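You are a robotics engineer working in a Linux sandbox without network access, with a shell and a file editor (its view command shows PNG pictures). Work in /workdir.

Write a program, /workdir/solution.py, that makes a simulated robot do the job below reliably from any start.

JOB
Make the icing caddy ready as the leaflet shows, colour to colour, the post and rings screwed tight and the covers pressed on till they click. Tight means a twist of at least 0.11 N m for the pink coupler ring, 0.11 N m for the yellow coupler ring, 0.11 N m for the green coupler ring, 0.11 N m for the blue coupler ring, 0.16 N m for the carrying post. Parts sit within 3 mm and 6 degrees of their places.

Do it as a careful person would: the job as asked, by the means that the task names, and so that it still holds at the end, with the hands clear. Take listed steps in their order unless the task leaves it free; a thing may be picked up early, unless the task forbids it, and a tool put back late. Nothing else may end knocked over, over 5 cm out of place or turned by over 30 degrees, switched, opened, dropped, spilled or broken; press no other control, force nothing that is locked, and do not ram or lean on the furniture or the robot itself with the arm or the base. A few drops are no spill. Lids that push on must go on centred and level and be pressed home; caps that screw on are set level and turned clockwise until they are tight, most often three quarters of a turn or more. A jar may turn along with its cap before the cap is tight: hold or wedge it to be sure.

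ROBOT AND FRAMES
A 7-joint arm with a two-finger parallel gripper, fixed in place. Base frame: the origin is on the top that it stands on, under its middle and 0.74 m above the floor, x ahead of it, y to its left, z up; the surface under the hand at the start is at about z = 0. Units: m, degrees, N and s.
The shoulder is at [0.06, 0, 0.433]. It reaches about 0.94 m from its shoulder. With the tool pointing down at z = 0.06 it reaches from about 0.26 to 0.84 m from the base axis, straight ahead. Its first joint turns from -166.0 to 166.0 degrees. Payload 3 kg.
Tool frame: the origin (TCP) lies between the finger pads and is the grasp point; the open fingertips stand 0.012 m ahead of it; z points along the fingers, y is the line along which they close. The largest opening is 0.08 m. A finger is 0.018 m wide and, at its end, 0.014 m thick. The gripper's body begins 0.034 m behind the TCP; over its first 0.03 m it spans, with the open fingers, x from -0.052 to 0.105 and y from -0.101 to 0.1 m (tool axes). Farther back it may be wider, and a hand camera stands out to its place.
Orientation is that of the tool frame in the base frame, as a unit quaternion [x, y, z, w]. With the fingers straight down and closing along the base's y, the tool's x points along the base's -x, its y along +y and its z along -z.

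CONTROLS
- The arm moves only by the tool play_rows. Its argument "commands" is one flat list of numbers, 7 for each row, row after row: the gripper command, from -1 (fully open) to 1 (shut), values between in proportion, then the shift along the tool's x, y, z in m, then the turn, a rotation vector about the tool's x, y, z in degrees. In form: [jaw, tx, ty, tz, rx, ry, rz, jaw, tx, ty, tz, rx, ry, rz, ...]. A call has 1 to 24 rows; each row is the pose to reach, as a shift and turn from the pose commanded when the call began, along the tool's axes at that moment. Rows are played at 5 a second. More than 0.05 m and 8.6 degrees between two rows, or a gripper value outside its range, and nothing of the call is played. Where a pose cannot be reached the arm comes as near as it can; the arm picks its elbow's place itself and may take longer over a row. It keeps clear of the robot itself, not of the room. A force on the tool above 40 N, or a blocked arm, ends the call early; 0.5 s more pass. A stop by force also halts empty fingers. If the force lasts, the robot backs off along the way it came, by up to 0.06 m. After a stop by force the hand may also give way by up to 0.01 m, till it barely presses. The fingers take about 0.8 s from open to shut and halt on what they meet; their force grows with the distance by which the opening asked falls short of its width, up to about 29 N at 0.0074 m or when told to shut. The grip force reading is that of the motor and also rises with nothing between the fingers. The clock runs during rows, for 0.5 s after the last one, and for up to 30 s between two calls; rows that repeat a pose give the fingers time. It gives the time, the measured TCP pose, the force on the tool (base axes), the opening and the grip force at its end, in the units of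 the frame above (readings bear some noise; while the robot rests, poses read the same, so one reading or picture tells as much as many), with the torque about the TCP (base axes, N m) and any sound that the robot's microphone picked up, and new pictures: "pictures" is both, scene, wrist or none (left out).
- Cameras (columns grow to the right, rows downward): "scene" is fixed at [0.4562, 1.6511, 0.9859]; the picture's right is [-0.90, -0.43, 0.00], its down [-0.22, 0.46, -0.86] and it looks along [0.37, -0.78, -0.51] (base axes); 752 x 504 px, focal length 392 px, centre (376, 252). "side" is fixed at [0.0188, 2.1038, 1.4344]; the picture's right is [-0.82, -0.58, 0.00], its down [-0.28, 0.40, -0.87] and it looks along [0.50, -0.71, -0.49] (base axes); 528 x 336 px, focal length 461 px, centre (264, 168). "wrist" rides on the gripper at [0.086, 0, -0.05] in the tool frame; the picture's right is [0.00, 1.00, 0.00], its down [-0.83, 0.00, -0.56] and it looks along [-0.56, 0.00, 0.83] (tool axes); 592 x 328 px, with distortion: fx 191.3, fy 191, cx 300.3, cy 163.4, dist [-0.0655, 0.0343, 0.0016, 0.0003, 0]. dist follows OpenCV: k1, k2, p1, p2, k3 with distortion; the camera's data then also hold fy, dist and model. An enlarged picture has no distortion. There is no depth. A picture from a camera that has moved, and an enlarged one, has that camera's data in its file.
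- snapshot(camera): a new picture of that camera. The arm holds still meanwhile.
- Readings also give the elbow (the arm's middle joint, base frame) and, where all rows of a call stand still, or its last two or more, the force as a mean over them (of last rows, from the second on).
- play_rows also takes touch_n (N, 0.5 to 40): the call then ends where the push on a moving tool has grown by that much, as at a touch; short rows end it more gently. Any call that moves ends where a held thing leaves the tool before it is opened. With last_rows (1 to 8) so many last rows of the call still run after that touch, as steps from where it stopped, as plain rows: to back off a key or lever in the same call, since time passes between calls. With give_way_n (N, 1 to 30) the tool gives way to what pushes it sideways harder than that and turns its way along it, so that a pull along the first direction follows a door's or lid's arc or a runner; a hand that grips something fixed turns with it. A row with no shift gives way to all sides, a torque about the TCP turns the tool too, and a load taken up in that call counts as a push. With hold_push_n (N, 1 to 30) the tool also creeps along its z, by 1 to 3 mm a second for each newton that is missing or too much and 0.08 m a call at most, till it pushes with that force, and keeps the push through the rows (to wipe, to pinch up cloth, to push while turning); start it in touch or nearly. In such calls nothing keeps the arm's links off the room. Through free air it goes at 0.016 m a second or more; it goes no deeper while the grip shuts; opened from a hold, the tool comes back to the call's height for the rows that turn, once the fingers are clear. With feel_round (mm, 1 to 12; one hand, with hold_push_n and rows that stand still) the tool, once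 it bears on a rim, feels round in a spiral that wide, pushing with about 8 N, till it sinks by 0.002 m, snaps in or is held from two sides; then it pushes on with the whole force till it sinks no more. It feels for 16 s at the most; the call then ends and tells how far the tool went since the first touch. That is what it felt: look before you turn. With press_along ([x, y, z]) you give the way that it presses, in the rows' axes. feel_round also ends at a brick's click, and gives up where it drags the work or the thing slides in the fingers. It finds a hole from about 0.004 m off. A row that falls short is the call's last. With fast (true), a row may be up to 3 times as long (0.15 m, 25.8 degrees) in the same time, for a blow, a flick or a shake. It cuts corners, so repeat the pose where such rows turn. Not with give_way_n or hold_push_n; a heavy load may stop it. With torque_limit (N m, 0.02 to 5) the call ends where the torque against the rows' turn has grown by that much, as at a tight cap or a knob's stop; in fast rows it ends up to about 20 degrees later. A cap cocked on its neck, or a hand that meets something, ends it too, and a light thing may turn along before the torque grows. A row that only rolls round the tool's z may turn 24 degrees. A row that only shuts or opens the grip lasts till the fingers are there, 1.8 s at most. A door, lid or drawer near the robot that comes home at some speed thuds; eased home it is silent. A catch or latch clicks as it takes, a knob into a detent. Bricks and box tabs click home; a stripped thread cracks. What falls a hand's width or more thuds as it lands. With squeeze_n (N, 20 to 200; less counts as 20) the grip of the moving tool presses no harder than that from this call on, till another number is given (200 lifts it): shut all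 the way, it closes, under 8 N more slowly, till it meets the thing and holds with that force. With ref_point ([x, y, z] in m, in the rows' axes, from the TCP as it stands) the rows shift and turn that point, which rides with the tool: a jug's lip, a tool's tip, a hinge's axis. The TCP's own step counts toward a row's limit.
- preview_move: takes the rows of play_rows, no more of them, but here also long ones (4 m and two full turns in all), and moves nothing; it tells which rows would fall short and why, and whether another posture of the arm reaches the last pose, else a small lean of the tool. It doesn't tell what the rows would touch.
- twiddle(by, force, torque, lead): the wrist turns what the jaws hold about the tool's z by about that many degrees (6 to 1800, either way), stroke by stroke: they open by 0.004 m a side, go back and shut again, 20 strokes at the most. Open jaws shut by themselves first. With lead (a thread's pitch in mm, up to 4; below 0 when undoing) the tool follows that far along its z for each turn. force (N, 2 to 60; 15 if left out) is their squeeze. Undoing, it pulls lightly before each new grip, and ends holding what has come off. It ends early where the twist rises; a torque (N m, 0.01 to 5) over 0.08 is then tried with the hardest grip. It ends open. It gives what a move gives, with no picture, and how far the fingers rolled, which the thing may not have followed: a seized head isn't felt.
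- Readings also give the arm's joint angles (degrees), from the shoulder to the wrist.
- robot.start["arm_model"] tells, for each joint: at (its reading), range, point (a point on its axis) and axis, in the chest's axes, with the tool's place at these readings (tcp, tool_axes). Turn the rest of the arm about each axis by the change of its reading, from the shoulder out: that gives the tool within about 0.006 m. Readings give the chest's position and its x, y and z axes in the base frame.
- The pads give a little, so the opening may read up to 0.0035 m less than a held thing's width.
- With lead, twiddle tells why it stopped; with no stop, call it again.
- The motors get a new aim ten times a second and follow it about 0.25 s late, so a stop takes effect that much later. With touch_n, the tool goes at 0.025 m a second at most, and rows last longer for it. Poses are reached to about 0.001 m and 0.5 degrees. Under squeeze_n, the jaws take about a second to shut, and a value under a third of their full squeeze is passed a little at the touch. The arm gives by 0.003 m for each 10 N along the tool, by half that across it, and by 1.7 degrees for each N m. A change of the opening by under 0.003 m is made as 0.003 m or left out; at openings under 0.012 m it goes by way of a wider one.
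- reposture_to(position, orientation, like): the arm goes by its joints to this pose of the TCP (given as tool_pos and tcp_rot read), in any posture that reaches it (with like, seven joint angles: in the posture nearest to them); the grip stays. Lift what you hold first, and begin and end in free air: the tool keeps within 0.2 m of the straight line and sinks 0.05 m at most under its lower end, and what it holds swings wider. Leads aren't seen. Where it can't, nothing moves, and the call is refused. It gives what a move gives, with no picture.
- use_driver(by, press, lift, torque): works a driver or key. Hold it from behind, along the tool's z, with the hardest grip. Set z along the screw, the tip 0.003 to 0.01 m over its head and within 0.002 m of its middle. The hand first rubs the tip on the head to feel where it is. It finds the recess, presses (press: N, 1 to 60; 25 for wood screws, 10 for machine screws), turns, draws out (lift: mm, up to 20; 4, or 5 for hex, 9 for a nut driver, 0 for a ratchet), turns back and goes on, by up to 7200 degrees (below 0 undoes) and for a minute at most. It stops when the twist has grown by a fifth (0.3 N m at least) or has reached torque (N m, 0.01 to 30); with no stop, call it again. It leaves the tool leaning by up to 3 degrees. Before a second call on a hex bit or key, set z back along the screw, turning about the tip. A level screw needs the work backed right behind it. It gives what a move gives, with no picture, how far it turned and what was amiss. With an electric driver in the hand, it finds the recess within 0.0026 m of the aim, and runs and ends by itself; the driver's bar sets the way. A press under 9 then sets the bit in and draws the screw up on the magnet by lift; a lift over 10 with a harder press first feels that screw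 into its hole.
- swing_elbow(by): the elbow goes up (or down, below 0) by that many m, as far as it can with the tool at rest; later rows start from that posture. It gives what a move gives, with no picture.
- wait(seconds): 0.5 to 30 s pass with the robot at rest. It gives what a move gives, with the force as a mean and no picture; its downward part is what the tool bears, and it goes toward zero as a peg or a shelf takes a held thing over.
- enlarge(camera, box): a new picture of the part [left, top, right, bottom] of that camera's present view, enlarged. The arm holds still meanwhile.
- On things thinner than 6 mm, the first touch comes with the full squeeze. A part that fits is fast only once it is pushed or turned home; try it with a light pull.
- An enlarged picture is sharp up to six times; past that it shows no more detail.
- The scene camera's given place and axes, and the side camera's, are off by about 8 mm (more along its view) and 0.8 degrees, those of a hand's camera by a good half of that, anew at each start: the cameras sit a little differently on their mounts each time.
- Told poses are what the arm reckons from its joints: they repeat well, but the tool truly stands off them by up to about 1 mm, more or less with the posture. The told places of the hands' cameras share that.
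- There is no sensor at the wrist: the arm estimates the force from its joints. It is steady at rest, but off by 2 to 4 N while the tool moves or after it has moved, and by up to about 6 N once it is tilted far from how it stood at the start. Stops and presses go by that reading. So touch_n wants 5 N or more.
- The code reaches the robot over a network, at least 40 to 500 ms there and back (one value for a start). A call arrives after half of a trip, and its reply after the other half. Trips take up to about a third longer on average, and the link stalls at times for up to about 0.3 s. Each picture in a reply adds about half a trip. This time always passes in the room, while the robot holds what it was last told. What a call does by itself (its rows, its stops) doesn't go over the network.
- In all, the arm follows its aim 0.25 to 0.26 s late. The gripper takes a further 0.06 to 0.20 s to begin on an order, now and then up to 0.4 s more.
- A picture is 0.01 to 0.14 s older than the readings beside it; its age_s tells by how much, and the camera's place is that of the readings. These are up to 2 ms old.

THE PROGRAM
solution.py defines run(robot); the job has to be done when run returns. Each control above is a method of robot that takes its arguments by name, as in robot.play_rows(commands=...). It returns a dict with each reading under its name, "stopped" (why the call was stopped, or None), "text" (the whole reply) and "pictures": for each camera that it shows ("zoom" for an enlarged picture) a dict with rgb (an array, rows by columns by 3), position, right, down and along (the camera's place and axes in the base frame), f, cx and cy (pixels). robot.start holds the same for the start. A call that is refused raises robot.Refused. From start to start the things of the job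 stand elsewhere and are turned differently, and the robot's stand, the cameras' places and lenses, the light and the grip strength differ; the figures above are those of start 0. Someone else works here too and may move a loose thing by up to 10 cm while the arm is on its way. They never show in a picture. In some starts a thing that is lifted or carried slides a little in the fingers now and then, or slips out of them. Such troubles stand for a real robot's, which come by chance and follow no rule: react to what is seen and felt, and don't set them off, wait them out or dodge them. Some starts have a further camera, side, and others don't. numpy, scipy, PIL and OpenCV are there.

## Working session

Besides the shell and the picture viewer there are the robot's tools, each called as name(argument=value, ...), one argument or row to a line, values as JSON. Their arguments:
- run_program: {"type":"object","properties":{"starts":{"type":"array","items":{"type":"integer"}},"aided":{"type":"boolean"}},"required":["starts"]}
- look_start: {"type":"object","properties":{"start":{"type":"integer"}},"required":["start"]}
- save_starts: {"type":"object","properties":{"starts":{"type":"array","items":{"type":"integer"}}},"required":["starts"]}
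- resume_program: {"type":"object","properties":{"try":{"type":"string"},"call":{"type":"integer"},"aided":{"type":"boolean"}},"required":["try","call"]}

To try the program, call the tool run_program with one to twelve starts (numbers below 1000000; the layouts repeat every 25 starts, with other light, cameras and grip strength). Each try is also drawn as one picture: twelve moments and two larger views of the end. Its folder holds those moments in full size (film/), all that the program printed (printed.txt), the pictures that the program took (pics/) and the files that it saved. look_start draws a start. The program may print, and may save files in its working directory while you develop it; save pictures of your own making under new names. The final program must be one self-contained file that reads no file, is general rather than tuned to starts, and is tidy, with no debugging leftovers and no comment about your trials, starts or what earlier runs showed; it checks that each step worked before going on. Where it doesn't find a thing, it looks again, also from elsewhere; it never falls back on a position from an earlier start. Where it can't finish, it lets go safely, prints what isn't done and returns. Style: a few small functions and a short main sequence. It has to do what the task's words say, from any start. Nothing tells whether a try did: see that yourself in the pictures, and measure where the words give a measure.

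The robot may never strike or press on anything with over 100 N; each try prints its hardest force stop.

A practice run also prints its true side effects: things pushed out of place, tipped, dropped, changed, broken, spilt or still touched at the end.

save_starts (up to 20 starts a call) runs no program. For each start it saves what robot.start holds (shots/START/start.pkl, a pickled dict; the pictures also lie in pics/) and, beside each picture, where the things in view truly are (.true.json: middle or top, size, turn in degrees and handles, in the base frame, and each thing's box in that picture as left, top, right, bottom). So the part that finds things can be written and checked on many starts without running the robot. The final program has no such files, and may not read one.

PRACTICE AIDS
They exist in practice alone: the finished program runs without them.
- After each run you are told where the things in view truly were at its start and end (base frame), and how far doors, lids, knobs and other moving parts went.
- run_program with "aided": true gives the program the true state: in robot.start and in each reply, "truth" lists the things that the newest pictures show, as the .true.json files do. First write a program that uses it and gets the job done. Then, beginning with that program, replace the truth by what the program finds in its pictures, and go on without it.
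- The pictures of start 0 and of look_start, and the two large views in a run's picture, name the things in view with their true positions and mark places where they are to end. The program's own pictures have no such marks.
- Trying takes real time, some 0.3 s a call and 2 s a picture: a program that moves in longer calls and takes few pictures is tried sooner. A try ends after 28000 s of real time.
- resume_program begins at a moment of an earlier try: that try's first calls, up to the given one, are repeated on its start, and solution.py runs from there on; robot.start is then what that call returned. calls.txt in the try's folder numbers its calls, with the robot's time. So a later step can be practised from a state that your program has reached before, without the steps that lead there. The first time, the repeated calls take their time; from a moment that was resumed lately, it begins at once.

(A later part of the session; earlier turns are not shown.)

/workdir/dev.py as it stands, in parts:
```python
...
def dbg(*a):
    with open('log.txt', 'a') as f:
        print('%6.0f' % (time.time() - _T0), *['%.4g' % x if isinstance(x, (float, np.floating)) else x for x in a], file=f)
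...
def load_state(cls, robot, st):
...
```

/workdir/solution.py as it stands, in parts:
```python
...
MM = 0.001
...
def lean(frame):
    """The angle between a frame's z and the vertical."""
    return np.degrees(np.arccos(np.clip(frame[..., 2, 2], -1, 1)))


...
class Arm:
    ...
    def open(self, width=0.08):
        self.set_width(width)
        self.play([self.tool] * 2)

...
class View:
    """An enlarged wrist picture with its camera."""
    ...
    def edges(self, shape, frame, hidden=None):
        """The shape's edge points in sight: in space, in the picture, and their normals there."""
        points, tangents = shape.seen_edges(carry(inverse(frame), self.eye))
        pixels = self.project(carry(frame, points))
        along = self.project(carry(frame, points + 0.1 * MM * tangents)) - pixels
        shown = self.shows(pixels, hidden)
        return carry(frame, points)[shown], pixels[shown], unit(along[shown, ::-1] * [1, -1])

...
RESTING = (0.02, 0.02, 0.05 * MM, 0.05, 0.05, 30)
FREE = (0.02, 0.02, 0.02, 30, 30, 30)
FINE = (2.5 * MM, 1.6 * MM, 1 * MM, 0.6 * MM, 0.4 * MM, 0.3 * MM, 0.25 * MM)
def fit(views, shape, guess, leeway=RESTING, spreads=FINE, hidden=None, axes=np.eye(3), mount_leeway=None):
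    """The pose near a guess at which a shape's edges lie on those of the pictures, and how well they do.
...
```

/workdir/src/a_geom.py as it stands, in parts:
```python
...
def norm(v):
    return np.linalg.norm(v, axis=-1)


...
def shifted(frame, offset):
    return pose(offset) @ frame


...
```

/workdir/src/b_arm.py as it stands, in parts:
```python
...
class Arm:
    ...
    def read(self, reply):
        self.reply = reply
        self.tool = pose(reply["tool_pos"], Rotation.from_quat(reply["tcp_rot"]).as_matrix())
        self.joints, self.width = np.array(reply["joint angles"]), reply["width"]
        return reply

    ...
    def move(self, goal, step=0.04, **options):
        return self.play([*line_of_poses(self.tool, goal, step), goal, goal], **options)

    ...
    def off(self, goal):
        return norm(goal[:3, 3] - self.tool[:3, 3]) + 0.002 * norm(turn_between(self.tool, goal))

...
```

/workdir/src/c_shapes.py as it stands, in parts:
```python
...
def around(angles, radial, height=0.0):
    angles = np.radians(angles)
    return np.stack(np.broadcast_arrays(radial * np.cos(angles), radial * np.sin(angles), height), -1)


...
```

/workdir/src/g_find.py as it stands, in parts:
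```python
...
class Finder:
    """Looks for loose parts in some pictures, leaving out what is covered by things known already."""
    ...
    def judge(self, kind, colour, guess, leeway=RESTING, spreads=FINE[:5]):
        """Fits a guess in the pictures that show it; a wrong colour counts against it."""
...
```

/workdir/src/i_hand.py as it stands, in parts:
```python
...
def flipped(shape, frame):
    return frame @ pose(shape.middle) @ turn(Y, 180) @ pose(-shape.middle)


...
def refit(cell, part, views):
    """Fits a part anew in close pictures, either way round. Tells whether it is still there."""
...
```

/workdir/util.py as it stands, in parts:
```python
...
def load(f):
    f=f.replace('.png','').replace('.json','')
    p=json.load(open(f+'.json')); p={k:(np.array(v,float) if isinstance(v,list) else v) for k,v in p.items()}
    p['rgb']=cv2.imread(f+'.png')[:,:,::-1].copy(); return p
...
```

```bash
cd /workdir && cat src/f_plan.py src/g_find.py src/h_cell.py
```

```text
# ---------------------------------------------------------------- choosing grips and ways

GAP = 6 * MM
HAND_CLOUD = np.vstack(box_points(HAND, 10 * MM))
HAND_CORNERS = np.vstack(box_points(HAND, 1))

# Where each kind of part may be held: from and to along its axis, its width there (mm) and a cost.
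BANDS = {
    "post": [(101, 121, 32, 0), (40, 75, 12, 3)],
    "bottle": [(78, 91, 24.6, 0), (35, 66, 44, 0.5), (4, 24, 44, 2.5)],
    "tip": [(1.5, 15, 20, 0), (18, 30, 16, 4)],
    "ring": [(0, 18, 34.4, 0)],
    "cover": [(0, 33, 28, 0)],
}


def distance_to(boxes, points):
    """How near the nearest of some points comes to boxes, for each row of points."""
    gaps = [norm(np.maximum(np.abs(carry(inverse(pose(np.multiply(middle, MM)) @ turn(Y, angle)), points))
                            - np.multiply(half, MM), 0)) for middle, half, angle in boxes]
    return np.min(gaps, axis=(0, 2), initial=1)


class Grip:
    """A way to hold a part: the tool's pose in the part's frame, with the pads across its axis."""

    def __init__(self, frame, width, tilt, cost):
        self.frame, self.inverse, self.width, self.tilt, self.cost = frame, inverse(frame), width, tilt, cost


def band_grips(shape, low, high, width, cost):
    """For each tilt and depth of the fingers, the grip that bears best on a band, and some higher up."""
    line, skin = Z * spaced(low, high, MM)[:, None], shape.skin[::max(1, len(shape.skin) // 500)]
    wider = shape.skin[shape.skin[:, 1] > width / 2 + 0.6 * MM] - Y * width / 2
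    wider, heights = wider[::1 + len(wider) // 500], np.arange(low - 9 * MM, high + 15 * MM, 1.5 * MM)
    for tilt, back in grid(np.arange(-172.5, 181, 7.5), (0, 3 * MM, 6 * MM, 9 * MM)):
        frames = pose(Z * heights[:, None]) @ hand_down(0, tilt) @ pose(-Z * (3 * MM + back))
        on_pad = (np.abs(carry(inverse(frames), line) - Z * 3 * MM) < 8.5 * MM).all(2)
        bearing = on_pad.sum(1) * MM - 0.05 * np.abs(heights - (low + high) / 2)
        bearing *= distance_to(HAND, carry(inverse(frames), skin)) > 6 * MM
        bearing *= distance_to(FINGER, carry(inverse(frames), wider)) > 1.4 * MM
        higher = (2, 4, 6) if not back and low < 0.01 and abs(tilt) < 55 else ()
        for index in bearing.argmax() + np.array([0, *higher]):
            if index < len(heights) and bearing[index] > 5 * MM and (tilt or not back):
                yield Grip(frames[index], width, tilt, cost + 0.015 / bearing[index] + back / 0.01 + 0.7 * (tilt != 0))


@functools.cache
def grips_of(kind):
    grips = [grip for *sizes, cost in BANDS[kind] for grip in band_grips(SHAPES[kind], *np.multiply(sizes, MM), cost)]
    if kind == "bottle":
        grips += [Grip(turn(Z, spin) @ grip.frame, grip.width, grip.tilt, grip.cost)
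                  for grip in grips if grip.width < 2 * Bottle.HALF for spin in range(15, 90, 15)]
    return grips


def hand_costs(kinematics, relief, hands, opening):
    """How awkward each pose of the open hand is (infinite where it cannot be), and its joint angles."""
    costs, joints = np.full(len(hands), np.inf), np.zeros((len(hands), 7))
    left = np.flatnonzero((lean(hands) > 115) & (relief.room(hands, HAND_CORNERS, (5,), 4 * MM) > 0))
    fingers = relief.room(hands[left], np.vstack(finger_clouds(opening, 3 * MM)), (2, 3, 4), 0.6 * MM)
    left, fingers = left[fingers > 0], fingers[fingers > 0]
    body = relief.room(hands[left], HAND_CLOUD, (5, 9, 15), 4 * MM)
    left, tightness = left[body > 0], (8 / fingers - 2)[body > 0] + 15 / body[body > 0] - 1
    if len(left):
        joints[left], reached = kinematics.solve(hands[left])
        links = kinematics.link_points(joints[left])
        reached &= (links[..., 2] - relief.top(links, 45) > LINK_RADIUS).all(1)
        strain = (np.maximum(0, 25 - kinematics.slack(joints[left])) / 12) ** 2
        costs[left] = np.where(reached, tightness + strain + ((180 - lean(hands[left])) / 45) ** 2, np.inf)
    return costs, joints


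def best_hands(kinematics, relief, frames, grips, extra=0, gap=GAP):
    """For each grip, the best of a part's frames to hold it in: cost, tool pose and joint angles."""
    best = {}
    for width in {grip.width for grip in grips}:
        alike = [grip for grip in grips if grip.width == width]
        hands = frames @ np.array([grip.frame for grip in alike])[:, None]
        costs, joints = hand_costs(kinematics, relief, hands.reshape(-1, 4, 4), width + 2 * gap)
        costs, joints = costs.reshape(len(alike), -1) + extra, joints.reshape(len(alike), -1, 7)
        for row, (grip, column) in enumerate(zip(alike, costs.argmin(1))):
            if np.isfinite(costs[row, column]):
                best[grip] = costs[row, column], hands[row, column], joints[row, column]
    return best


# ---------------------------------------------------------------- finding things

# How each kind of part may rest: the lean of its axis, and the step in which its heading is tried.
ATTITUDES = {
    "post": [(0, 360), (88.3, 6)],
    "bottle": [(0, 15), (90, 12)],
    "tip": [(0, 360), (107, 15)],
    "ring": [(0, 360), (180, 360), (90, 18), (38, 30), (142, 30)],
    "cover": [(0, 360), (180, 360), (90, 18)],
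}
LEVELS = (0, BOARD_TOP, CADDY_TOP)
SEARCH_X, SEARCH_Y = (-0.62, 0.58), (-0.24, 0.32)
TILE = 0.04
LEAFLET = Shape(outline(LEAFLET_CORNERS, 10 * MM))


def grounded(shape, frame, level):
    """The frame moved up or down till the shape touches a level."""
    return shifted(frame, Z * (level - carry(frame, shape.skin)[:, 2].min()))


@functools.cache
def resting_poses(kind):
    """The ways in which a part may rest on the level 0 with its middle over the origin."""
    shape, frames = SHAPES[kind], []
    for tilt, step in ATTITUDES[kind]:
        headings = np.arange(0, 90 if kind == "bottle" and not tilt else 360, step)
        frames += [*turn(Z, headings) @ grounded(shape, turn(Y, tilt) @ pose(-shape.middle), 0)]
    return np.array(frames)


def spot_leaflet(views, board):
    """The pose of the leaflet's lower edge: it is white just inside its outline and not outside."""
    options = grid(spaced(-0.16, 0.16, 0.01), spaced(0.1, 0.26, 0.01), spaced(-12, 12, 2))
    frames = board @ pose(options * [1, 1, 0]) @ turn(Z, options[:, 2])
    rim, likeness = LEAFLET.edges[::2, :3], 0
    outward = 0.01 * unit(rim - LEAFLET_CORNERS.mean(0))
    for view in views:
        white = cv2.GaussianBlur((view.hsv[..., 1] < 0.33) * view.hsv[..., 2], (0, 0), 1.5)
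        inner, outer = [view.project(carry(frames, rim + side * outward)) for side in (-1, 1)]
        likeness += ((view.sample(inner, white) - view.sample(outer, white)) * view.shows(outer)).sum(1)
    return fit(views, LEAFLET, frames[likeness.argmax()], spreads=(6 * MM, 4 * MM, 2 * MM, MM))


class Finder:
    """Looks for loose parts in some pictures, leaving out what is covered by things known already."""

    def __init__(self, views, world, known):
        self.views, self.world = views, world
        self.hidden = [view.cover(world.fixtures(), 2 * MM) for view in views]
        self.maps, self.masks = {}, {}
        for part in known:
            self.leave_out(part)

    def leave_out(self, part):
        for view, hidden in zip(self.views, self.hidden):
            hidden |= view.cover([carry(part.frame, cloud) for cloud in part.shape.hulls], MM)

    def mask(self, index, colour, scale):
        """Where a picture has a part's colour, or the glints of steel."""
        if (index, colour) not in self.masks:
            view = self.views[index]
            mask = view.coloured(colour, self.world.hue) if colour else view.corners(4 * MM * scale) > 0.09
            self.masks[index, colour] = (mask * ~self.hidden[index]).astype(np.float32)
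        return self.masks[index, colour]

    def best_view(self, point):
        """The index of the picture that shows a point most squarely, or None."""
        ring = point + around(np.arange(0, 360, 30), 0.02)
        merits = [view.shows(view.project(ring), hidden).mean() + 0.5 * unit(view.eye - point)[2]
                  - 2 * (not view.shows(view.project(point))) for view, hidden in zip(self.views, self.hidden)]
        return int(np.argmax(merits)) if max(merits) > 0.5 else None

    def guesses(self, kind, colour, centre):
        """The likeliest resting poses with their middles in one tile: likeness, pose and the eye."""
        shape, index = SHAPES[kind], self.best_view(centre + Z * 0.02)
        if index is None:
            return []
        view, offsets = self.views[index], grid(*[spaced(-TILE / 2, TILE / 2, 2.5 * MM)] * 2, [0])
        scale = view.pixels_per_metre(centre)
        mask, found = self.mask(index, colour, scale), []
        if view.sample(view.project(centre + offsets + Z * shape.radius)[None], mask).mean() < 0.04:
            return []
        if index not in self.maps:
            self.maps[index] = view.edge_maps(1.5 * MM * scale + 0.5)
        for frame in shifted(resting_poses(kind), centre):
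            points, tangents = shape.seen_edges(carry(inverse(frame), view.eye))
            points, tangents = [some[::1 + len(some) // 70] for some in (points, tangents)]
            middle, pixels = carry(frame, shape.middle), view.project(carry(frame, points))
            bins = np.round(heading(view.project(carry(frame, points + MM * tangents)) - pixels) / 15 + 6) % 12
            shifts = view.project(middle + offsets)[:, None] - view.project(middle)
            column, row = np.moveaxis(np.clip(pixels + shifts, 0, view.size - 1).round().astype(int), -1, 0)
            likeness = (self.maps[index][bins.astype(int), row, column] * ~self.hidden[index][row, column]).mean(1)
            if colour:
                likeness *= view.sample(view.project(carry(frame, shape.paint)) + shifts, mask).mean(1) ** 0.5
            found.append((likeness.max(), shifted(frame, offsets[likeness.argmax()]), view.eye))
        return sorted(found, key=lambda guess: -guess[0])[:4]

    def judge(self, kind, colour, guess, leeway=RESTING, spreads=FINE[:5]):
        """Fits a guess in the pictures that show it; a wrong colour counts against it."""
        shape, middle = SHAPES[kind], carry(guess, SHAPES[kind].middle)
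        indices = [index for index, view in enumerate(self.views) if view.shows(view.project(middle), border=12)]
        if not indices:
            return Fit(guess, 0, 0)
        views, hidden = zip(*[(self.views[index], self.hidden[index]) for index in indices])
        frame, quality, evidence = fit(views, shape, guess, leeway, spreads, hidden)
        shares = [view.sample(view.project(carry(frame, shape.paint))[None], self.mask(index, colour, 0)).mean()
                  for index, view in zip(indices, views) if colour]
        share = min(1, max(shares, default=1) / 0.7)
        return Fit(frame, quality * share, evidence * share)

    def on_levels(self, kind, frame, eye):
        """The poses along the eye's line of sight in which a guess rests on a level that is there."""
        shape = SHAPES[kind]
        middle = carry(frame, shape.middle)
        for level in LEVELS:
            rise = grounded(shape, frame, level)[2, 3] - frame[2, 3]
            shift = (eye - middle) * rise / (eye - middle)[2]
            floor = self.world.floor.top(middle + shift + around(np.arange(0, 360, 45), shape.radius))
            if np.abs(floor - level).min() < MM:
                yield shifted(frame, shift)

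    def search(self, kind, colour, centres, count=1):
        """The best fits of a kind of part in some tiles, each in a place of its own."""
        guesses = [guess for centre in centres for guess in self.guesses(kind, colour, centre)]
        guesses.sort(key=lambda guess: -guess[0])
        middles, fits = np.zeros((0, 3)), []
        for likeness, frame, eye in guesses:
            middle = carry(frame, SHAPES[kind].middle)
            if (norm(middles - middle) < 0.02).sum() < 4 and len(middles) < 4 * count + 6:
                middles = np.vstack([middles, middle])
                fits += [self.judge(kind, colour, guess) for guess in self.on_levels(kind, frame, eye)]
        chosen = []
        for one in sorted(fits, key=lambda one: -one.evidence):
            apart = [norm(carry(one.frame, SHAPES[kind].middle) - carry(other.frame, SHAPES[kind].middle)) > 0.02
                     for other in chosen]
            if all(apart):
                chosen.append(one)
        return chosen[:count]


# ---------------------------------------------------------------- going about and looking

WANTED = ([("bottle", colour) for colour in COLOURS] + [("post", None)]
          + [(kind, colour) for kind in ("ring", "cover") for colour in COLOURS] + [("tip", None)] * 4)
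TOOL_CLOUD = np.vstack(box_points(HAND, 20 * MM) + finger_clouds(0.08, 0.02) + finger_clouds(0, 0.02))
ALL_ROUND = np.arange(0, 360, 15)


def even_rows(poses):
    """Poses along a dense way, about as far apart as rows may be."""
    steps = np.maximum(norm(np.diff(poses[:, :3, 3], axis=0)) / 0.03, norm(turn_between(poses[:-1], poses[1:])) / 5.5)
    kept = np.flatnonzero(np.diff(np.floor(np.append(0, np.cumsum(steps)))))
    stops = poses[np.unique([0, *kept + 1, len(poses) - 1])]
    return [row for first, last in zip(stops, stops[1:]) for row in line_of_poses(first, last, 0.043)]


class Cell:
    """The robot at its table: it finds its bearings, travels without touching and looks at things."""

    def __init__(self, robot):
        self.robot, self.arm = robot, Arm(robot)
        self.mount = Mount(robot.start["pictures"]["wrist"], self.arm.tool)
        self.world = self.held = self.grip = None

    def heights_needed(self, way, poses):
        """How high the tool has to be at each pose of a way to pass over everything."""
        if self.world is None:
            return np.full(len(poses), 0.4)
        relief, cloud = self.world.relief(without=self.held), TOOL_CLOUD
        if self.held:
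            cloud = np.vstack([cloud, carry(self.grip, self.held.shape.skin[::20])])
        points, links = carry(poses, cloud), self.arm.kinematics.link_points(way)
        tops = np.maximum(relief.top(points, 15) + 0.025, 0 if self.held else 0.13)
        lacks = np.hstack([tops - points[..., 2], relief.top(links, 45) + LINK_RADIUS + 0.02 - links[..., 2]])
        return poses[:, 2, 3] + lacks.max(1)

    def travel(self, goal, joints):
        """Rises, crosses over as the joints would take it, and comes straight down to a pose."""
        arm = self.arm
        way = np.linspace(arm.joints, joints, 3 + int(np.abs(joints - arm.joints).max()))
        poses, shares = arm.kinematics.chain(way)[0], np.linspace(0, 1, len(way))[:, None]
        poses[:, :3, 3] += (1 - shares) * (arm.tool - poses[0])[:3, 3] + shares * (goal - poses[-1])[:3, 3]
        heights = np.maximum(poses[:, 2, 3], ndimage.maximum_filter1d(self.heights_needed(way, poses), 15))
        poses[:, 2, 3] = np.minimum(np.maximum.accumulate(heights), np.maximum.accumulate(heights[::-1])[::-1])
        arm.play([*line_of_poses(arm.tool, poses[0], 0.04), *even_rows(poses), poses[-1]])
        arm.check_free()
        if arm.off(poses[-1]) > 0.02:
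            arm.swing(poses[-1], joints)
        arm.reach(goal)

    def picture(self, target, size):
        """An enlarged picture that takes in so large a thing at a point."""
        local = carry(inverse(self.arm.tool), target)
        zoom = np.clip(1.7 * norm(local - self.mount.told[:3, 3]) / size, 1, 5)
        reply = self.robot.enlarge(camera="wrist", box=self.mount.box(local, zoom))
        return View(reply["pictures"]["zoom"], self.mount, self.arm.width)

    def look(self, target, directions, distance, size, rolls=ALL_ROUND, across=X):
        """A picture of a point from the first of some directions that suits the arm, or None."""
        options = grid(range(len(directions)), rolls, (12, 22, 32))
        back = unit(np.array(directions, float))[options[:, 0].astype(int)]
        right = unit(np.cross(across, back))
        eyes = pose(target + distance * back, np.stack([np.cross(right, -back), right, -back], -1))
        hands = eyes @ turn(Z, options[:, 1]) @ turn(Y, options[:, 2]) @ pose(-self.mount.told[:3, 3])
        relief = self.world.relief() if self.world else Relief(np.eye(4), np.zeros(MAP_SIZE[::-1], np.float32))
        costs, joints = hand_costs(self.arm.kinematics, relief, hands, 0.08)
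        costs += options[:, 0] + np.abs(joints - self.arm.joints).sum(1) / 150 + np.abs(options[:, 2] - 22) / 30
        if not np.isfinite(costs.min()):
            return None
        self.travel(hands[costs.argmin()], joints[costs.argmin()])
        return self.picture(target, size)

    def look_down(self, target, distance=0.42, size=0.28, **how):
        """A picture from above, or from nearer the robot where the arm cannot get there."""
        inward = -unit(target * [1, 1, 0])
        return self.look(target, [Z + slant * inward for slant in (0, 0.15, 0.3, 0.5, 0.8)], distance, size, **how)

    def find_bearings(self):
        """Finds the caddy and the leaflet, and corrects the camera's mount on the way."""
        ahead, views = heading(self.arm.tool[:3, 3]), []
        for bearing in ahead + np.array([0, -45, 45, -90, 90]):
            target = around(bearing, 0.55)
            wide = self.look_down(target, 0.6, 1.1, rolls=(-20, 0, 20), across=-unit(target))
            caddy, quality, _ = spot_caddy(wide)
            if quality > 0.6:
                break
        else:
            raise Trouble("the caddy was not found")
        for roll, x, y in ((270, 0, 0), (270, 0, -0.5), (270, 0, 0.35), (180, -0.4, -0.1), (90, 0, -0.4), (0, 0.4, -0.1)):
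            views.append(self.look(caddy[:3, 3], [caddy[:3, :3] @ (x, y, 1)], 0.4, 0.28,
                                   rolls=roll + np.arange(-30, 31, 15), across=caddy[:3, 0]))
        views = [view for view in views if view]
        caddy = fit(views, CADDY, caddy, (0.02, 0.02, 0.005, 0.05, 0.05, 10), (8 * MM, 6 * MM, 4 * MM) + FINE,
                    mount_leeway=(0.005,) * 3 + (0.5,) * 3).frame
        board = shifted(caddy, -Z * caddy[2, 3])
        wood = views[0].project(carry(board, grid(spaced(-0.2, 0.2, 0.01), (-0.1, -0.08, 0.07), [BOARD_TOP])))
        hue = np.median(views[0].sample(wood[None], views[0].hsv)[..., 0])
        self.world = World(caddy, spot_leaflet([wide] + views, board).frame, hue)

    def missing(self):
        return list((collections.Counter(WANTED)
                     - collections.Counter((part.kind, part.colour) for part in self.world.parts)).elements())

    def take_stock(self, views):
        """Brings the list of loose parts up to date from pictures taken from above."""
        world, views = self.world, [view for view in views if view]
        finder = Finder(views, world, [part for part in world.parts if part.place is not None])
        for part in [part for part in world.parts if part.place is None]:
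            if any(view.shows(view.project(part.middle), border=40) for view in views):
                found = finder.judge(part.kind, part.colour, part.frame)
                if found.quality < 0.5:
                    world.parts.remove(part)
                    continue
                part.frame = found.frame
            finder.leave_out(part)
        for (kind, colour), count in collections.Counter(self.missing()).items():
            for found in finder.search(kind, colour, world.tiles(), count):
                dbg("found", kind, colour, found.quality, found.evidence, found.frame[:3, 3], lean(found.frame))  #D
                if found.quality > 0.35:
                    world.parts.append(Part(kind, colour, found.frame))
                    finder.leave_out(world.parts[-1])

    def survey(self, side=1):
        """Looks over the whole table in a zigzag."""
        board, xs = self.world.board, np.arange(0.47, -0.55, -0.11)
        targets = carry(board, [(x, 0.01 + side * 0.05 * (-1) ** index, BOARD_TOP) for index, x in enumerate(xs)])
        self.take_stock([self.look_down(target, rolls=(0, 180), across=board[:3, 0]) for target in targets])
```

```bash
cd /workdir && cat src/i_hand.py dev.py exp4.py exp5.py build.sh res.sh
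```

```text
# ---------------------------------------------------------------- picking up and putting down

Hold = collections.namedtuple("Hold", "cost hand joints opening")
Plan = collections.namedtuple("Plan", "cost grip pick put")
HOVER = 0.055
# How far out of plumb a part may be let go and still right itself.
LYING = {"post": 88.3, "bottle": 90, "tip": 107, "ring": 90, "cover": 90}
RIGHTS_ITSELF = {"post": (0,), "bottle": (0, 7.5), "tip": (0, 12, 24), "ring": (0, 15, 30, 42), "cover": (0, 7.5, 15)}


def spins(kind):
    """The turns about its axis that leave a part looking the same."""
    return turn(Z, np.arange(0, 360, 90 if kind == "bottle" else 15))


def flipped(shape, frame):
    return frame @ pose(shape.middle) @ turn(Y, 180) @ pose(-shape.middle)


def ways_to_pick(cell, part):
    """Sets of grips that can take a part where it is: with room to spare, closely, or askew."""
    relief = cell.world.relief()
    for gap, skews in ((GAP, [0]), (3.5 * MM, [0]), (10 * MM, [-24, -12, 12, 24]), (19 * MM, [-48, -36, 36, 48])):
        frames = pose(part.middle) @ turn(Z, skews)[:, None] @ pose(-part.middle) @ part.frame @ spins(part.kind)
        extra = np.repeat(np.abs(skews) / 8, frames.shape[1])
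        best = best_hands(cell.arm.kinematics, relief, frames.reshape(-1, 4, 4), grips_of(part.kind), extra, gap)
        yield {grip: Hold(cost + grip.cost, hand, joints, grip.width + 2 * gap) for grip, (cost, hand, joints) in best.items()}


def plan_move(cell, part, picks, goals, extra=0, most=60):
    """The best way to take a part to one of some poses with a single grip, or None."""
    grips = [grip for grip in picks if (lean(goals @ grip.frame) > 115).any()]
    grips = sorted(grips, key=lambda grip: picks[grip].cost + (180 - lean(goals @ grip.frame).max()) / 30)[:most]
    puts = best_hands(cell.arm.kinematics, cell.world.relief(without=part), goals, grips, extra)
    plans = [Plan(picks[grip].cost + put[0], grip, picks[grip], Hold(*put, grip.width + 2 * GAP))
             for grip, put in puts.items()]
    return min(plans, key=lambda plan: plan.cost, default=None)


def free_spots(world, part, count=4):
    """Level places with room round them, within easy reach and near the part."""
    relief = world.relief(without=part)
    spots = carry(world.board, grid(spaced(-0.51, 0.51, 0.015), spaced(-0.17, 0.12, 0.015), [0]))
    spots[:, 2] = relief.top(spots)
    rings = spots[:, None] + around(np.arange(0, 360, 20), np.arange(0.01, 0.121, 0.01)[:, None]).reshape(-1, 3)
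    steps = (relief.top(rings, 5) - rings[..., 2]).reshape(len(spots), 12, -1)
    level = np.cumprod((np.abs(steps) < MM).all(2), 1).sum(1) * 0.01
    room = np.cumprod((steps < 5 * MM).all(2), 1).sum(1) * 0.01
    merits = room + 0.5 * np.minimum(level, 0.07) - 0.05 * norm(spots - part.middle) - 0.3 * np.maximum(0, np.abs(norm(spots) - 0.58) - 0.1)
    merits[(level < 0.025) | (spots[:, 2] > BOARD_TOP + MM)] = -np.inf
    for _ in range(count):
        best = merits.argmax()
        if np.isfinite(merits[best]):
            yield spots[best]
        merits[norm(spots - spots[best]) < 0.08] = -np.inf


def stances(part, tilt, misses):
    """Poses in which to let a part go so that it comes to rest at a tilt, and how far each is off."""
    misses = np.unique(np.outer((-1, 1), misses))
    frames = [grounded(part.shape, turn(Y, tilt + miss) @ pose(-part.shape.middle * bool(tilt)), 0) for miss in misses]
    return np.array(frames), np.abs(misses)


def plan_standing(cell, part, picks, spots):
    """The best way to stand a part upright on one of some free spots."""
    frames, misses = stances(part, 0, RIGHTS_ITSELF[part.kind])
    goals = pose(spots)[:, None, None] @ turn(Z, ALL_ROUND[::2, None]) @ frames
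    extra = misses / 10 + 0.2 * np.arange(len(spots))[:, None, None] + np.zeros(goals.shape[:3])
    return plan_move(cell, part, picks, goals.reshape(-1, 4, 4), extra.ravel(), most=30)


def plan_laying(cell, part, picks, spots):
    """The best way to lay a part down on a free spot so that it can be turned upright from there."""
    frames, misses = stances(part, LYING[part.kind], (0, 12) if lean(part.frame) > 130 else (0,))
    goals = pose(spots)[:, None, None, None] @ turn(Z, ALL_ROUND[::2, None, None]) @ frames[:, None] @ turn(Z, (0, 180))
    grips = sorted((grip for grip in grips_of(part.kind) if 37 < LYING[part.kind] - grip.tilt < 53), key=lambda grip: grip.cost)[:8]
    onward = [hand_costs(cell.arm.kinematics, cell.world.relief(without=part), goals[:, :, misses.argmin(), side].reshape(-1, 4, 4) @ grip.frame, grip.width + 2 * GAP)[0]
              for grip in grips for side in (0, 1)]
    extra = np.min(onward, 0).reshape(*goals.shape[:2], 1, 1) + misses[:, None] / 10 + np.zeros(goals.shape[:4])
    return plan_move(cell, part, picks, goals.reshape(-1, 4, 4), extra.ravel(), most=20)


def plan_next(cell, part, places):
    """How to bring a part to its place, or failing that a step nearer; and whether it gets there."""
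    for picks in ways_to_pick(cell, part):
        upright = {grip: hold for grip, hold in picks.items() if part.kind != "post" or grip.tilt == 0}
        direct = plan_move(cell, part, upright, places) if len(places) else None
        if direct and direct.cost < 7:
            return direct, True
        spots = np.array(list(free_spots(cell.world, part)))
        options = [(direct, 0), (plan_standing(cell, part, picks, spots), 4), (plan_laying(cell, part, picks, spots), 5 + 4 * (part.kind != "cover"))]
        dbg("options", part, [plan and round(plan.cost + more, 1) for plan, more in options])  #D
        options = [(plan.cost + more, plan) for plan, more in options if plan]
        if options:
            plan = min(options, key=lambda option: option[0])[1]
            return plan, plan is direct
    return None, False


def refit(cell, part, views):
    """Fits a part anew in close pictures, either way round. Tells whether it is still there."""
    finder = Finder(views, cell.world, [other for other in cell.world.parts if other is not part
                                        and norm(other.middle - views[0].eye) < norm(part.middle - views[0].eye)])
    guesses = [part.frame] + [flipped(part.shape, part.frame)] * (part.kind in ("ring", "cover") and part.doubtful)
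    fits = [finder.judge(part.kind, part.colour, guess, spreads=FINE) for guess in guesses]
    dbg("refit", part, [(round(f.quality, 2), round(f.evidence)) for f in fits], (fits[0].frame - part.frame)[:3, 3] * 1e3)  #D
    found = max(fits, key=lambda one: one.evidence)
    if found.quality > 0.4:
        part.frame = found.frame
    return found.quality > 0.4


def look_into(cell, part):
    """Looks along a lying part's axis to see at which end its mouth is."""
    axis = part.frame[:3, 2] * [1, 1, 0]
    directions = [Z + slant * sign * unit(axis) for slant in (0.9, 0.6) for sign in (-1, 1)]
    view = cell.look(part.middle, directions, 0.22, 0.1, across=np.cross(axis, Z))
    if view and not refit(cell, part, [view]):
        raise Trouble(f"the {part} is no longer where it was")
    part.doubtful = False


def pick(cell, part, plan):
    arm, before = cell.arm, part.frame
    arm.set_width(plan.pick.opening)
    cell.travel(shifted(plan.pick.hand, Z * HOVER), plan.pick.joints)
    if not refit(cell, part, [cell.picture(part.middle, part.shape.length + 0.05)]):
        raise Trouble(f"the {part} is no longer where it was")
    hand = part.frame @ inverse(before) @ plan.pick.hand
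    arm.reach(shifted(hand, Z * 0.03))
    arm.move(hand, touch_n=9)
    if arm.off(hand) > 4 * MM:
        raise Trouble(f"the hand met something on its way down to the {part}")
    arm.settle(hand)
    cell.grip = plan.grip.inverse.copy()
    arm.shut()
    if not -4.5 * MM < arm.width - plan.grip.width < 2 * MM:
        raise Trouble(f"the fingers did not get the {part}")
    cell.held = part


def see_grip(cell, view):
    """Finds how the held part sits in the fingers."""
    shape, axes = cell.held.shape, view.tool[:3, :3]
    leeway = (0.004, 0.001, 0.004, 0.5, 8, 0.5)
    found = fit([view], shape, view.tool @ cell.grip, leeway, (4 * MM,) + FINE, axes=axes)
    new = inverse(view.tool) @ found.frame
    dbg("grip", cell.held, found.quality, (carry(new, shape.middle) - carry(cell.grip, shape.middle)) * 1e3, turn_between(cell.grip, new))  #D
    if found.quality < 0.35:
        raise Trouble(f"the {cell.held} has shifted in the fingers")
    cell.grip = new


def hand_for(cell, goal):
    """The tool's pose that brings the held part to a pose, a round one turned as little as may be."""
    now = cell.arm.tool @ cell.grip
    options = goal @ (spins("bottle") if cell.held.kind == "bottle" else turn(Z, np.arange(0, 360, 0.25)))
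    return options[norm(turn_between(now, options)).argmin()] @ inverse(cell.grip)


def let_go(cell, width):
    arm, part = cell.arm, cell.held
    part.frame, cell.held = arm.tool @ cell.grip, None
    arm.open(width + 2 * GAP)
    arm.reach(shifted(arm.tool, Z * 0.05), 0.02)


def set_down(cell, plan):
    """Puts the held part down on the free spot that a plan ends at."""
    arm, part, goal = cell.arm, cell.held, plan.put.hand @ plan.grip.inverse
    cell.travel(shifted(plan.put.hand, Z * 0.03), plan.put.joints)
    see_grip(cell, cell.picture(carry(arm.tool @ cell.grip, part.shape.middle), part.shape.length + 0.04))
    hand = goal @ inverse(cell.grip)
    arm.reach(shifted(hand, Z * 0.008))
    arm.move(shifted(hand, -Z * 0.002), 0.002, touch_n=5)
    let_go(cell, plan.grip.width)
    tilt = LYING[part.kind] if lean(goal) > 60 else 0
    across = goal[:3, 1] if not tilt else np.cross(Z, goal[:3, 2])
    anchor = part.shape.middle * bool(tilt)
    resting = pose(carry(goal, anchor)) @ turn(Z, heading(across) - 90) @ turn(Y, tilt) @ pose(-anchor)
    part.frame = grounded(part.shape, resting, cell.world.floor.top(carry(goal, anchor)))


# ---- development helpers
import pickle, time, base64, zlib
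np.set_printoptions(precision=4, suppress=True, linewidth=200)
_T0 = time.time()
def dbg(*a):
    with open('log.txt', 'a') as f:
        print('%6.0f' % (time.time() - _T0), *['%.4g' % x if isinstance(x, (float, np.floating)) else x for x in a], file=f)
class Logged:
    def __init__(self, robot):
        self._r, self.start, self.Refused, self.n = robot, robot.start, robot.Refused, 0
    def __getattr__(self, name):
        def call(**k):
            self.n += 1
            short = {a: b for a, b in k.items() if a not in ('commands', 'position', 'orientation', 'like', 'box', 'camera')}
            if 'commands' in k:
                c = np.array(k['commands']).reshape(-1, 7); short = f"{len(c)}r j{c[-1,0]:.2f} {(c[-1,1:4]*1e3).round(1)} {c[-1,4:].round(1)} {short or ''}"
            try: r = getattr(self._r, name)(**k)
            except self.Refused as e:
                dbg(f'#{self.n}', name, short, 'REFUSED', e); raise
            if name == 'enlarge': dbg(f'#{self.n} pic'); return r
            extra = [l for l in r['text'].split('\n') if not l.split(':')[0].strip() in ('clock','tool_pos','tcp_rot','ft_force','ft_torque','width','finger_force','joint angles','elbow','chest position','chest axes',"joints allow a turn about the tool's z of")]
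            dbg(f'#{self.n}', name[:4], short, '-> t%.1f' % r['clock'], (np.array(r['tool_pos'])*1e3).round(1), 'F', r['ft_force'], 'T', r['ft_torque'], 'w%.1f' % (r['width']*1e3), 'q', np.round(r['joint angles']).astype(int), ' | '.join(extra))
            return r
        return call
def save_state(cell, name, **more):
    w = cell.world
    st = dict(kin=cell.arm.kinematics.__dict__, mount=cell.mount.__dict__, jaw=cell.arm.jaw, caddy=w.caddy, board=w.board, leaflet=w.leaflet, hue=w.hue, n=cell.robot.n,
              parts=[{k: v for k, v in p.__dict__.items() if k != 'shape'} for p in w.parts], held=w.parts.index(cell.held) if cell.held else None, grip=cell.grip, more=more)
    pickle.dump(st, open(f'state_{cell.robot.n:04d}_{name}.pkl', 'wb')); dbg('STATE', name, cell.robot.n)
def load_state(cls, robot, st):
    cell = cls.__new__(cls); cell.robot = robot
    arm = cell.arm = Arm.__new__(Arm); arm.robot = robot; arm.kinematics = Kinematics.__new__(Kinematics); arm.kinematics.__dict__ = st['kin']; arm.jaw = st['jaw']
    if robot is not None: arm.read(robot.start); robot.n = st['n']
    cell.mount = Mount.__new__(Mount); cell.mount.__dict__ = st['mount']
    w = cell.world = World(st.get('board', st['caddy']), st['leaflet'], st['hue']); w.caddy = st['caddy']
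    for d in st['parts']:
        p = Part(d['kind'], d['colour'], d['frame']); p.__dict__.update(d); w.parts.append(p)
    cell.held = None if st['held'] is None else w.parts[st['held']]; cell.grip = st['grip']
    return cell
STATE = None

def run(robot):
    robot = Logged(robot)
    cell = Cell(robot)
    cell.find_bearings()
    dbg('caddy', cell.world.caddy[:3, 3], 'mount', cell.mount.correction[:3, 3], turn_between(np.eye(4), cell.mount.correction))
    cell.survey()
    cell.arm.play([cell.arm.tool])
    dbg('missing', cell.missing())
    save_state(cell, 'survey')

def bring(cell, part, place):
    while True:
        plan, there = plan_next(cell, part, place @ spins(part.kind))
        dbg('plan', part, there, plan.cost, plan.grip.tilt, plan.grip.width)
        pick(cell, part, plan)
        if there: return plan
        set_down(cell, plan)
        save_state(cell, 'staged')

def strokes(cell, hand, opening):
    yaws = np.arange(0, 360, 7.5)
    hands = hand @ turn(Z, yaws)
    costs, joints = hand_costs(cell.arm.kinematics, cell.world.relief(without=cell.held), hands, opening)
    k = np.where(np.isfinite(costs) & (joints[:, 6] > -190), joints[:, 6], 999).argmin()
    return hands[k], joints[k]

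def run(robot):
    robot = Logged(robot)
    cell = load_state(Cell, robot, STATE); W, arm = cell.world, cell.arm
    arm.kinematics.low[[1,3]]=-97,28; arm.kinematics.high[1]=97
    post = [p for p in W.parts if p.kind == 'post'][0]
    place = W.caddy @ pose([0, 0, 0.014])
    plan = bring(cell, post, place)
    hand, joints = strokes(cell, plan.put.hand, 0.044)
    cell.travel(shifted(hand, Z * 0.012), joints)
    for _ in range(2):
        view = cell.picture(place[:3, 3] + Z * 0.04, 0.2)
        see_grip(cell, view)
        f = fit([view], CADDY, W.caddy, (0.002, 0.002, 0.0002, 0.05, 0.05, 0.2), FINE[1:], [view.cover([carry(view.tool @ cell.grip, c) for c in post.shape.hulls], MM)])
        dbg('caddy', f.quality, (f.frame - W.caddy)[:3, 3] * 1e3)
        hand = hand_for(cell, f.frame @ pose([0, 0, 0.014]))
        arm.reach(shifted(hand, Z * 0.008)); arm.settle(shifted(hand, Z * 0.008))
    for _ in range(3): arm.play([arm.tool])
    save_state(cell, 'over_stud')
    arm.move(shifted(hand, -Z * 0.014), 0.002, touch_n=6)
    dbg('foot', (arm.tool @ cell.grip)[:3, 3] - W.caddy[:3, 3])
    cell.picture(place[:3, 3], 0.08)
    save_state(cell, 'touch')
    for _ in range(3):
        arm.play(arm.tool @ turn(Z, np.arange(1, 7) * 15), hold_push_n=6, torque_limit=0.2)
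        dbg('foot', (arm.tool @ cell.grip)[:3, 3] - W.caddy[:3, 3])
    cell.picture(place[:3, 3], 0.08)
    save_state(cell, 'turned')
#!/bin/bash
cat "$@" > /workdir/solution.py
#!/bin/bash
# res.sh statefile exp.py : build with embedded state
cat src/[a-z]_*.py dev.py > solution.py
python3 -c "
import base64,zlib,sys
print('STATE = pickle.loads(zlib.decompress(base64.b64decode(%r)))'%base64.b64encode(zlib.compress(open('$1','rb').read())))" >> solution.py
cat $2 >> solution.py
```

View /workdir/start0/pics/000_scene.png

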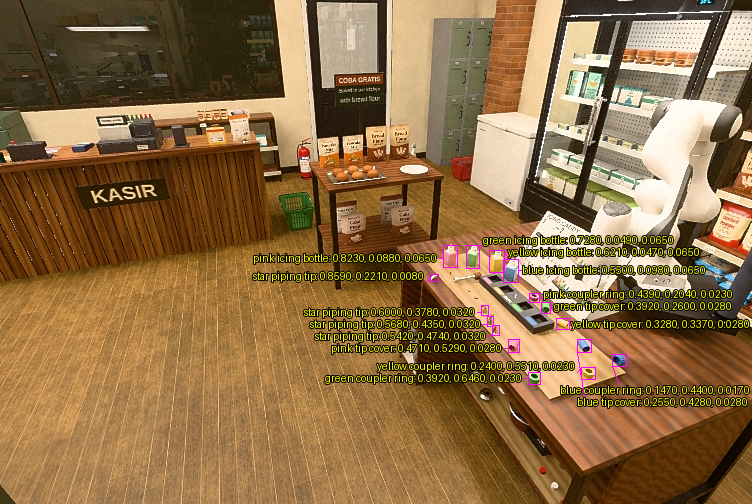

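```bash
cd /workdir && cat runs/008_start0/log.txt | cut -c1-260; ls runs/008_start0 runs/008_start0/pics | head -80; cat data.py util.py
```

```text
   107 options post [None, None, np.float64(14.5)]
   107 plan post False 5.495 -82.5 0.012
   114 #53 play 20r j0.40 [-278.2  -53.   170.6] [ -5.2 -13.2  95.5]  -> t136.0 [719.4 189.7 143.8] F [0.7, 0.6, 0.2] T [0.0, 0.06, -0.12] w23.9 q [ 28  46 -13  97  21  34 -38] 
   115 #54 play 4r j0.40 [ 5.2  0.4 56.9] [-0.   0.   0.1]  -> t137.6 [719.8 190.5  86.9] F [2.5, 1.2, -0.8] T [-0.19, 0.29, -0.05] w23.9 q [ 26  53 -11  94  22  30 -38] mean force: [2.29, 1.05, -0.46]
   116 #55 pic
   116 refit post [(np.float64(0.73), 48)] [-0.9719  0.0269 -0.0068]
   117 #56 play 3r j0.40 [ 3.4  0.6 25. ] [-0.1 -0.2 -0.3]  -> t139.4 [718.8 190.1  61.3] F [2.4, 1.4, 1.5] T [-0.15, 0.39, -0.17] w23.9 q [ 26  56 -10  92  22  28 -38] mean force: [1.98, 1.01, 0.69]
   118 #57 play 3r j0.40 [ 3.   0.2 29.5] [0.1 0.1 0. ] {'touch_n': 9} -> t141.8 [718.3 189.9  31.6] F [0.4, 1.7, 2.8] T [-0.13, 0.03, -0.08] w23.9 q [ 25  61  -9  89  22  26 -39] mean force: [0.4, 1.58, 2.45]
   119 #58 play 3r j0.40 [-0.6  0.1  0. ] [0.1 0.1 0. ]  -> t143.1 [719.3 190.6  31.3] F [1.2, 1.6, 3.1] T [-0.17, 0.16, -0.06] w23.9 q [ 25  61  -9  89  22  27 -38] mean force: [1.12, 1.61, 2.97]
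   120 #59 play 3r j0.40 [ 0.6  0.2 -0.4] [-0.1  0.1  0. ]  -> t144.5 [718.5 190.3  31.8] F [0.9, 1.5, 0.4] T [-0.21, 0.15, -0.18] w23.9 q [ 25  61  -9  89  22  27 -38] mean force: [0.62, 0.49, 0.11]
   121 #60 play 3r j0.40 [-0.1 -0.1  0.2] [ 0.1 -0.4  0. ]  -> t145.9 [718.5 190.1  32. ] F [1.5, 0.0, -0.1] T [-0.01, 0.16, -0.14] w23.9 q [ 25  60  -9  89  22  26 -39] mean force: [1.42, -0.05, -0.05]
   124 #61 play 3r j1.00 [-0. -0. -0.] [ 0. -0.  0.]  -> t147.6 [718.4 190.1  31.9] F [1.9, 0.0, 0.2] T [0.05, 0.16, -0.12] w11.0 q [ 25  60  -9  89  22  26 -38] mean force: [1.62, -0.07, 0.27]
   131 #62 play 24r j1.00 [ 63.9 631.  -50.6] [1.2 0.8 8.4]  -> t154.1 [264.6 633.   73.1] F [0.2, 0.8, 0.5] T [-0.14, 0.01, -0.21] w11.0 q [ 90  54 -18  97  22  29  30] 
   133 #63 play 5r j1.00 [74.3 67.6 14.4] [-0.4 -0.8  1. ]  -> t156.7 [167.  653.9  51.4] F [0.9, 1.3, -0.1] T [-0.05, 0.12, -0.14] w11.0 q [ 99  57 -18  96  22  27  40] 
   135 #64 play 3r j1.00 [ 0.2 -0.7  3.7] [-0.1  0.1  0.3]  -> t158.0 [167.3 652.9  47.5] F [1.8, -0.6, 1.0] T [0.02, 0.19, -0.16] w11.0 q [ 98  57 -17  96  22  26  40] mean force: [2.08, -0.66, 0.89]
   135 #65 pic
   135 grip post 0.821 [-0.3359 -0.1729  1.0309] [ 0.0189 -0.1376  0.1273]
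   137 #66 play 3r j1.00 [ 2.2  0.4 20.7] [ 0.2  0.2 -0.4]  -> t159.8 [167.2 653.4  26.8] F [1.5, 0.9, -0.4] T [-0.07, 0.18, -0.11] w11.0 q [ 98  60 -17  94  22  26  40] mean force: [1.09, 0.84, -0.1]
   139 #67 play 8r j1.00 [ 1.2  0.  10.1] [-0.2  0.1  0.2] {'touch_n': 5} -> t162.5 [166.9 653.5  17.9] F [0.3, -1.0, 2.9] T [-0.08, 0.12, -0.15] w11.0 q [ 97  61 -16  93  22  25  40] mean force: [1.38, -0.39, 3.15] | stopped in row 8: the force on the tool ch
   141 #68 play 2r j0.40 [0. 0. 0.] [-0. -0. -0.]  -> t163.9 [166.9 653.5  17.8] F [0.5, -0.4, 1.9] T [-0.05, 0.06, -0.16] w23.9 q [ 97  61 -16  93  22  25  40] mean force: [0.49, -0.52, 1.96]
   142 #69 play 5r j0.40 [ -4.8   0.2 -49.8] [-0. -0.  0.]  -> t165.6 [167.2 653.6  67.5] F [1.5, -2.0, -1.0] T [0.23, 0.19, -0.11] w23.9 q [ 98  54 -17  98  21  28  40] mean force: [0.91, -1.6, -0.62]
   142 STATE staged 69
   146 options post [None, np.float64(7.3), np.float64(11.5)]
   146 plan post False 3.341 45 0.032
   151 #70 play 24r j-0.10 [  27.1   -5.2 -101.3] [  33.7   -5.7 -116.5]  -> t174.7 [138.  630.4 166.1] F [0.8, 1.2, 2.2] T [-0.24, 0.23, -0.15] w43.9 q [110  40 -24 111 -36  30 -26] 
   154 #71 play 12r j-0.10 [-17.9  18.4   1.9] [ 14.2   5.2 -57. ]  -> t177.9 [118.6 624.9 150.3] F [1.6, 2.4, 5.5] T [-0.5, 0.57, -0.22] w43.9 q [118  42 -31 114 -65  21 -52] 
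   155 #72 play 4r j-0.10 [-52.7  -0.2  55.8] [ 0.1  0.1 -0. ]  -> t179.5 [118.1 624.6  73.3] F [1.1, 1.3, 2.5] T [-0.39, 0.41, -0.18] w43.9 q [116  54 -30 108 -68  18 -44] mean force: [1.18, 1.76, 2.38]
   155 #73 pic
   155 refit post [(np.float64(0.38), -3)] [ 1.6315 -0.1034  0.0002]
runs/008_start0:
calls.txt
film
film.png
log.txt
pics
printed.txt
solution.py
state_0069_staged.pkl

runs/008_start0/pics:
072_zoom.json
072_zoom.png
084_zoom.json
084_zoom.png
094_zoom.json
094_zoom.png
from solution import *
import pickle
np.set_printoptions(precision=4,suppress=True,linewidth=160)
def load_run(d):
    pic,tp,tr,log=pickle.load(open(d+'/log.pkl','rb'))
    m=Mount(pic,pose(tp,Rotation.from_quat(tr).as_matrix()))
    V={}; truth={}
    for tag,p,w,q,t in log:
        V.setdefault(tag,[]).append(View(p,m,w))
        for x in t or []: truth[(x['name'],tuple(x['centre']))]=x
    c=spot_caddy(V['wide'][0]).frame
    c,q,_=fit(V['cal'],CADDY,c,(0.02,0.02,0.005,0.05,0.05,10),(8*MM,6*MM,4*MM)+FINE,mount_leeway=(0.005,)*3+(0.5,)*3)
    return m,V,c,list(truth.values())
def bgr(v): return np.clip(v.rgb[:,:,::-1],0,255).astype(np.uint8).copy()
import json,cv2,numpy as np
from scipy.spatial.transform import Rotation as Rot
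def load(f):
    f=f.replace('.png','').replace('.json','')
    p=json.load(open(f+'.json')); p={k:(np.array(v,float) if isinstance(v,list) else v) for k,v in p.items()}
    p['rgb']=cv2.imread(f+'.png')[:,:,::-1].copy(); return p
def ray(p,uv):
    uv=np.atleast_2d(np.array(uv,float)); x=(uv[:,0]-p['cx'])/p['f']; y=(uv[:,1]-p['cy'])/p['f']
    return p['along']+x[:,None]*p['right']+y[:,None]*p['down']
def onplane(p,uv,n,d):
    r=ray(p,uv); n=np.array(n,float); t=(d-p['position']@n)/(r@n); return p['position']+r*t[:,None]
```

```bash
cd /workdir && cat > t6.py <<'E'
from solution import *
import util, pickle, sys
st=pickle.load(open('runs/008_start0/state_0069_staged.pkl','rb'))
cell=load_state(Cell,None,st)
p=util.load('runs/008_start0/pics/094_zoom')
v=View(p,cell.mount,0.0439)
post=[p for p in cell.world.parts if p.kind=='post'][0]
im=np.clip(v.rgb[:,:,::-1],0,255).astype(np.uint8).copy()
im=cv2.resize(im,None,fx=2,fy=2)
def draw(frame,col):
    _,px,_=v.edges(post.shape,frame)
    for q in px: cv2.circle(im,tuple((q*2+0.5).astype(int)),1,col,-1)
draw(post.frame,(0,255,0))
for sp in (FINE,(5*MM,4*MM)+FINE):
  for lee in (RESTING,FREE):
    f=fit([v],post.shape,post.frame,lee,sp)
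    print(f.quality,f.evidence,(f.frame-post.frame)[:3,3]*1e3,lean(f.frame))
draw(f.frame,(255,0,0))
cv2.imwrite('tmp/a.png',im)
E
./build.sh src/[a-z]_*.py dev.py; python3 t6.py
```

```text
0.3774579708620742 -3.4940145163784972 [ 1.6315 -0.1034  0.0002] 88.29991066528186
0.3712282718206992 -4.3157592268951275 [ 1.4272  0.0978 -2.1169] 86.61838322261833
0.6909433443562636 44.80527503086459 [-0.9161  3.9563 -0.0049] 88.29723061924555
0.7374866328949452 49.27304840266201 [-1.0239  4.087  -1.5966] 86.13377632776063
```

View /workdir/tmp/a.png

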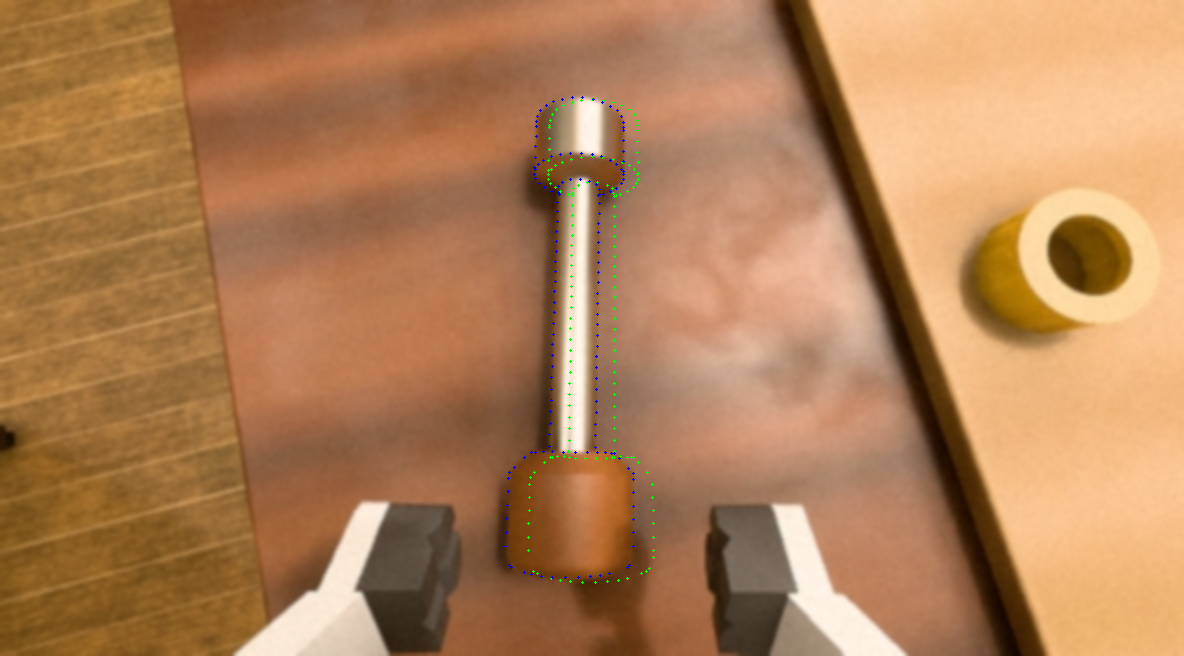

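```bash
cd /workdir && python3 - <<'E'
s=open('src/i_hand.py').read()
old=s[s.index("def refit("):s.index("def look_into")]
new='''def refit(cell, part, views):
    """Fits a part anew in close pictures, either way round. Tells whether it is still there."""
    finder = Finder(views, cell.world, [other for other in cell.world.parts if other is not part
                                        and norm(other.middle - views[0].eye) < norm(part.middle - views[0].eye)])
    guesses = [part.frame] + [flipped(part.shape, part.frame)] * (part.kind in ("ring", "cover") and part.doubtful)
    found = finder.near(part, guesses)
    dbg("refit", part, found.quality, found.evidence, (found.frame - part.frame)[:3, 3] * 1e3)  #D
    if found.quality > 0.4:
        part.frame = found.frame
    return found.quality > 0.4


'''
open('src/i_hand.py','w').write(s.replace(old,new))
s=open('src/g_find.py').read()
s=s.replace('''    def on_levels(''','''    def near(self, part, guesses):
        """The best fit of a part at or near some guesses: it may have rolled a little."""
        fits = []
        for offsets in ([np.zeros(3)], around(np.arange(0, 360, 60), 5 * MM), around(np.arange(0, 360, 40), 11 * MM)):
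            fits += [self.judge(part.kind, part.colour, shifted(guess, offset), spreads=FINE)
                     for guess in guesses for offset in offsets]
            found = max(fits, key=lambda one: one.evidence)
            if found.quality > 0.62:
                break
        return found

    def on_levels(''')
open('src/g_find.py','w').write(s)
s=open('src/b_arm.py').read()
s=s.replace('''        for _ in range(3):
            if self.off(goal) < 0.5 * MM:
                break
            self.move(goal)''','''        for _ in range(2):
            if self.off(goal) < 0.9 * MM:
                break
            self.move(goal)''')
open('src/b_arm.py','w').write(s)
E
./res.sh runs/008_start0/state_0069_staged.pkl exp5.py; cat runs/008_start0/calls.txt | tail -8
```

```text
66 159.8 s play_rows
67 162.5 s play_rows
68 163.9 s play_rows
69 165.6 s play_rows
70 174.7 s play_rows
71 177.9 s play_rows
72 179.5 s play_rows
73 179.7 s enlarge
```

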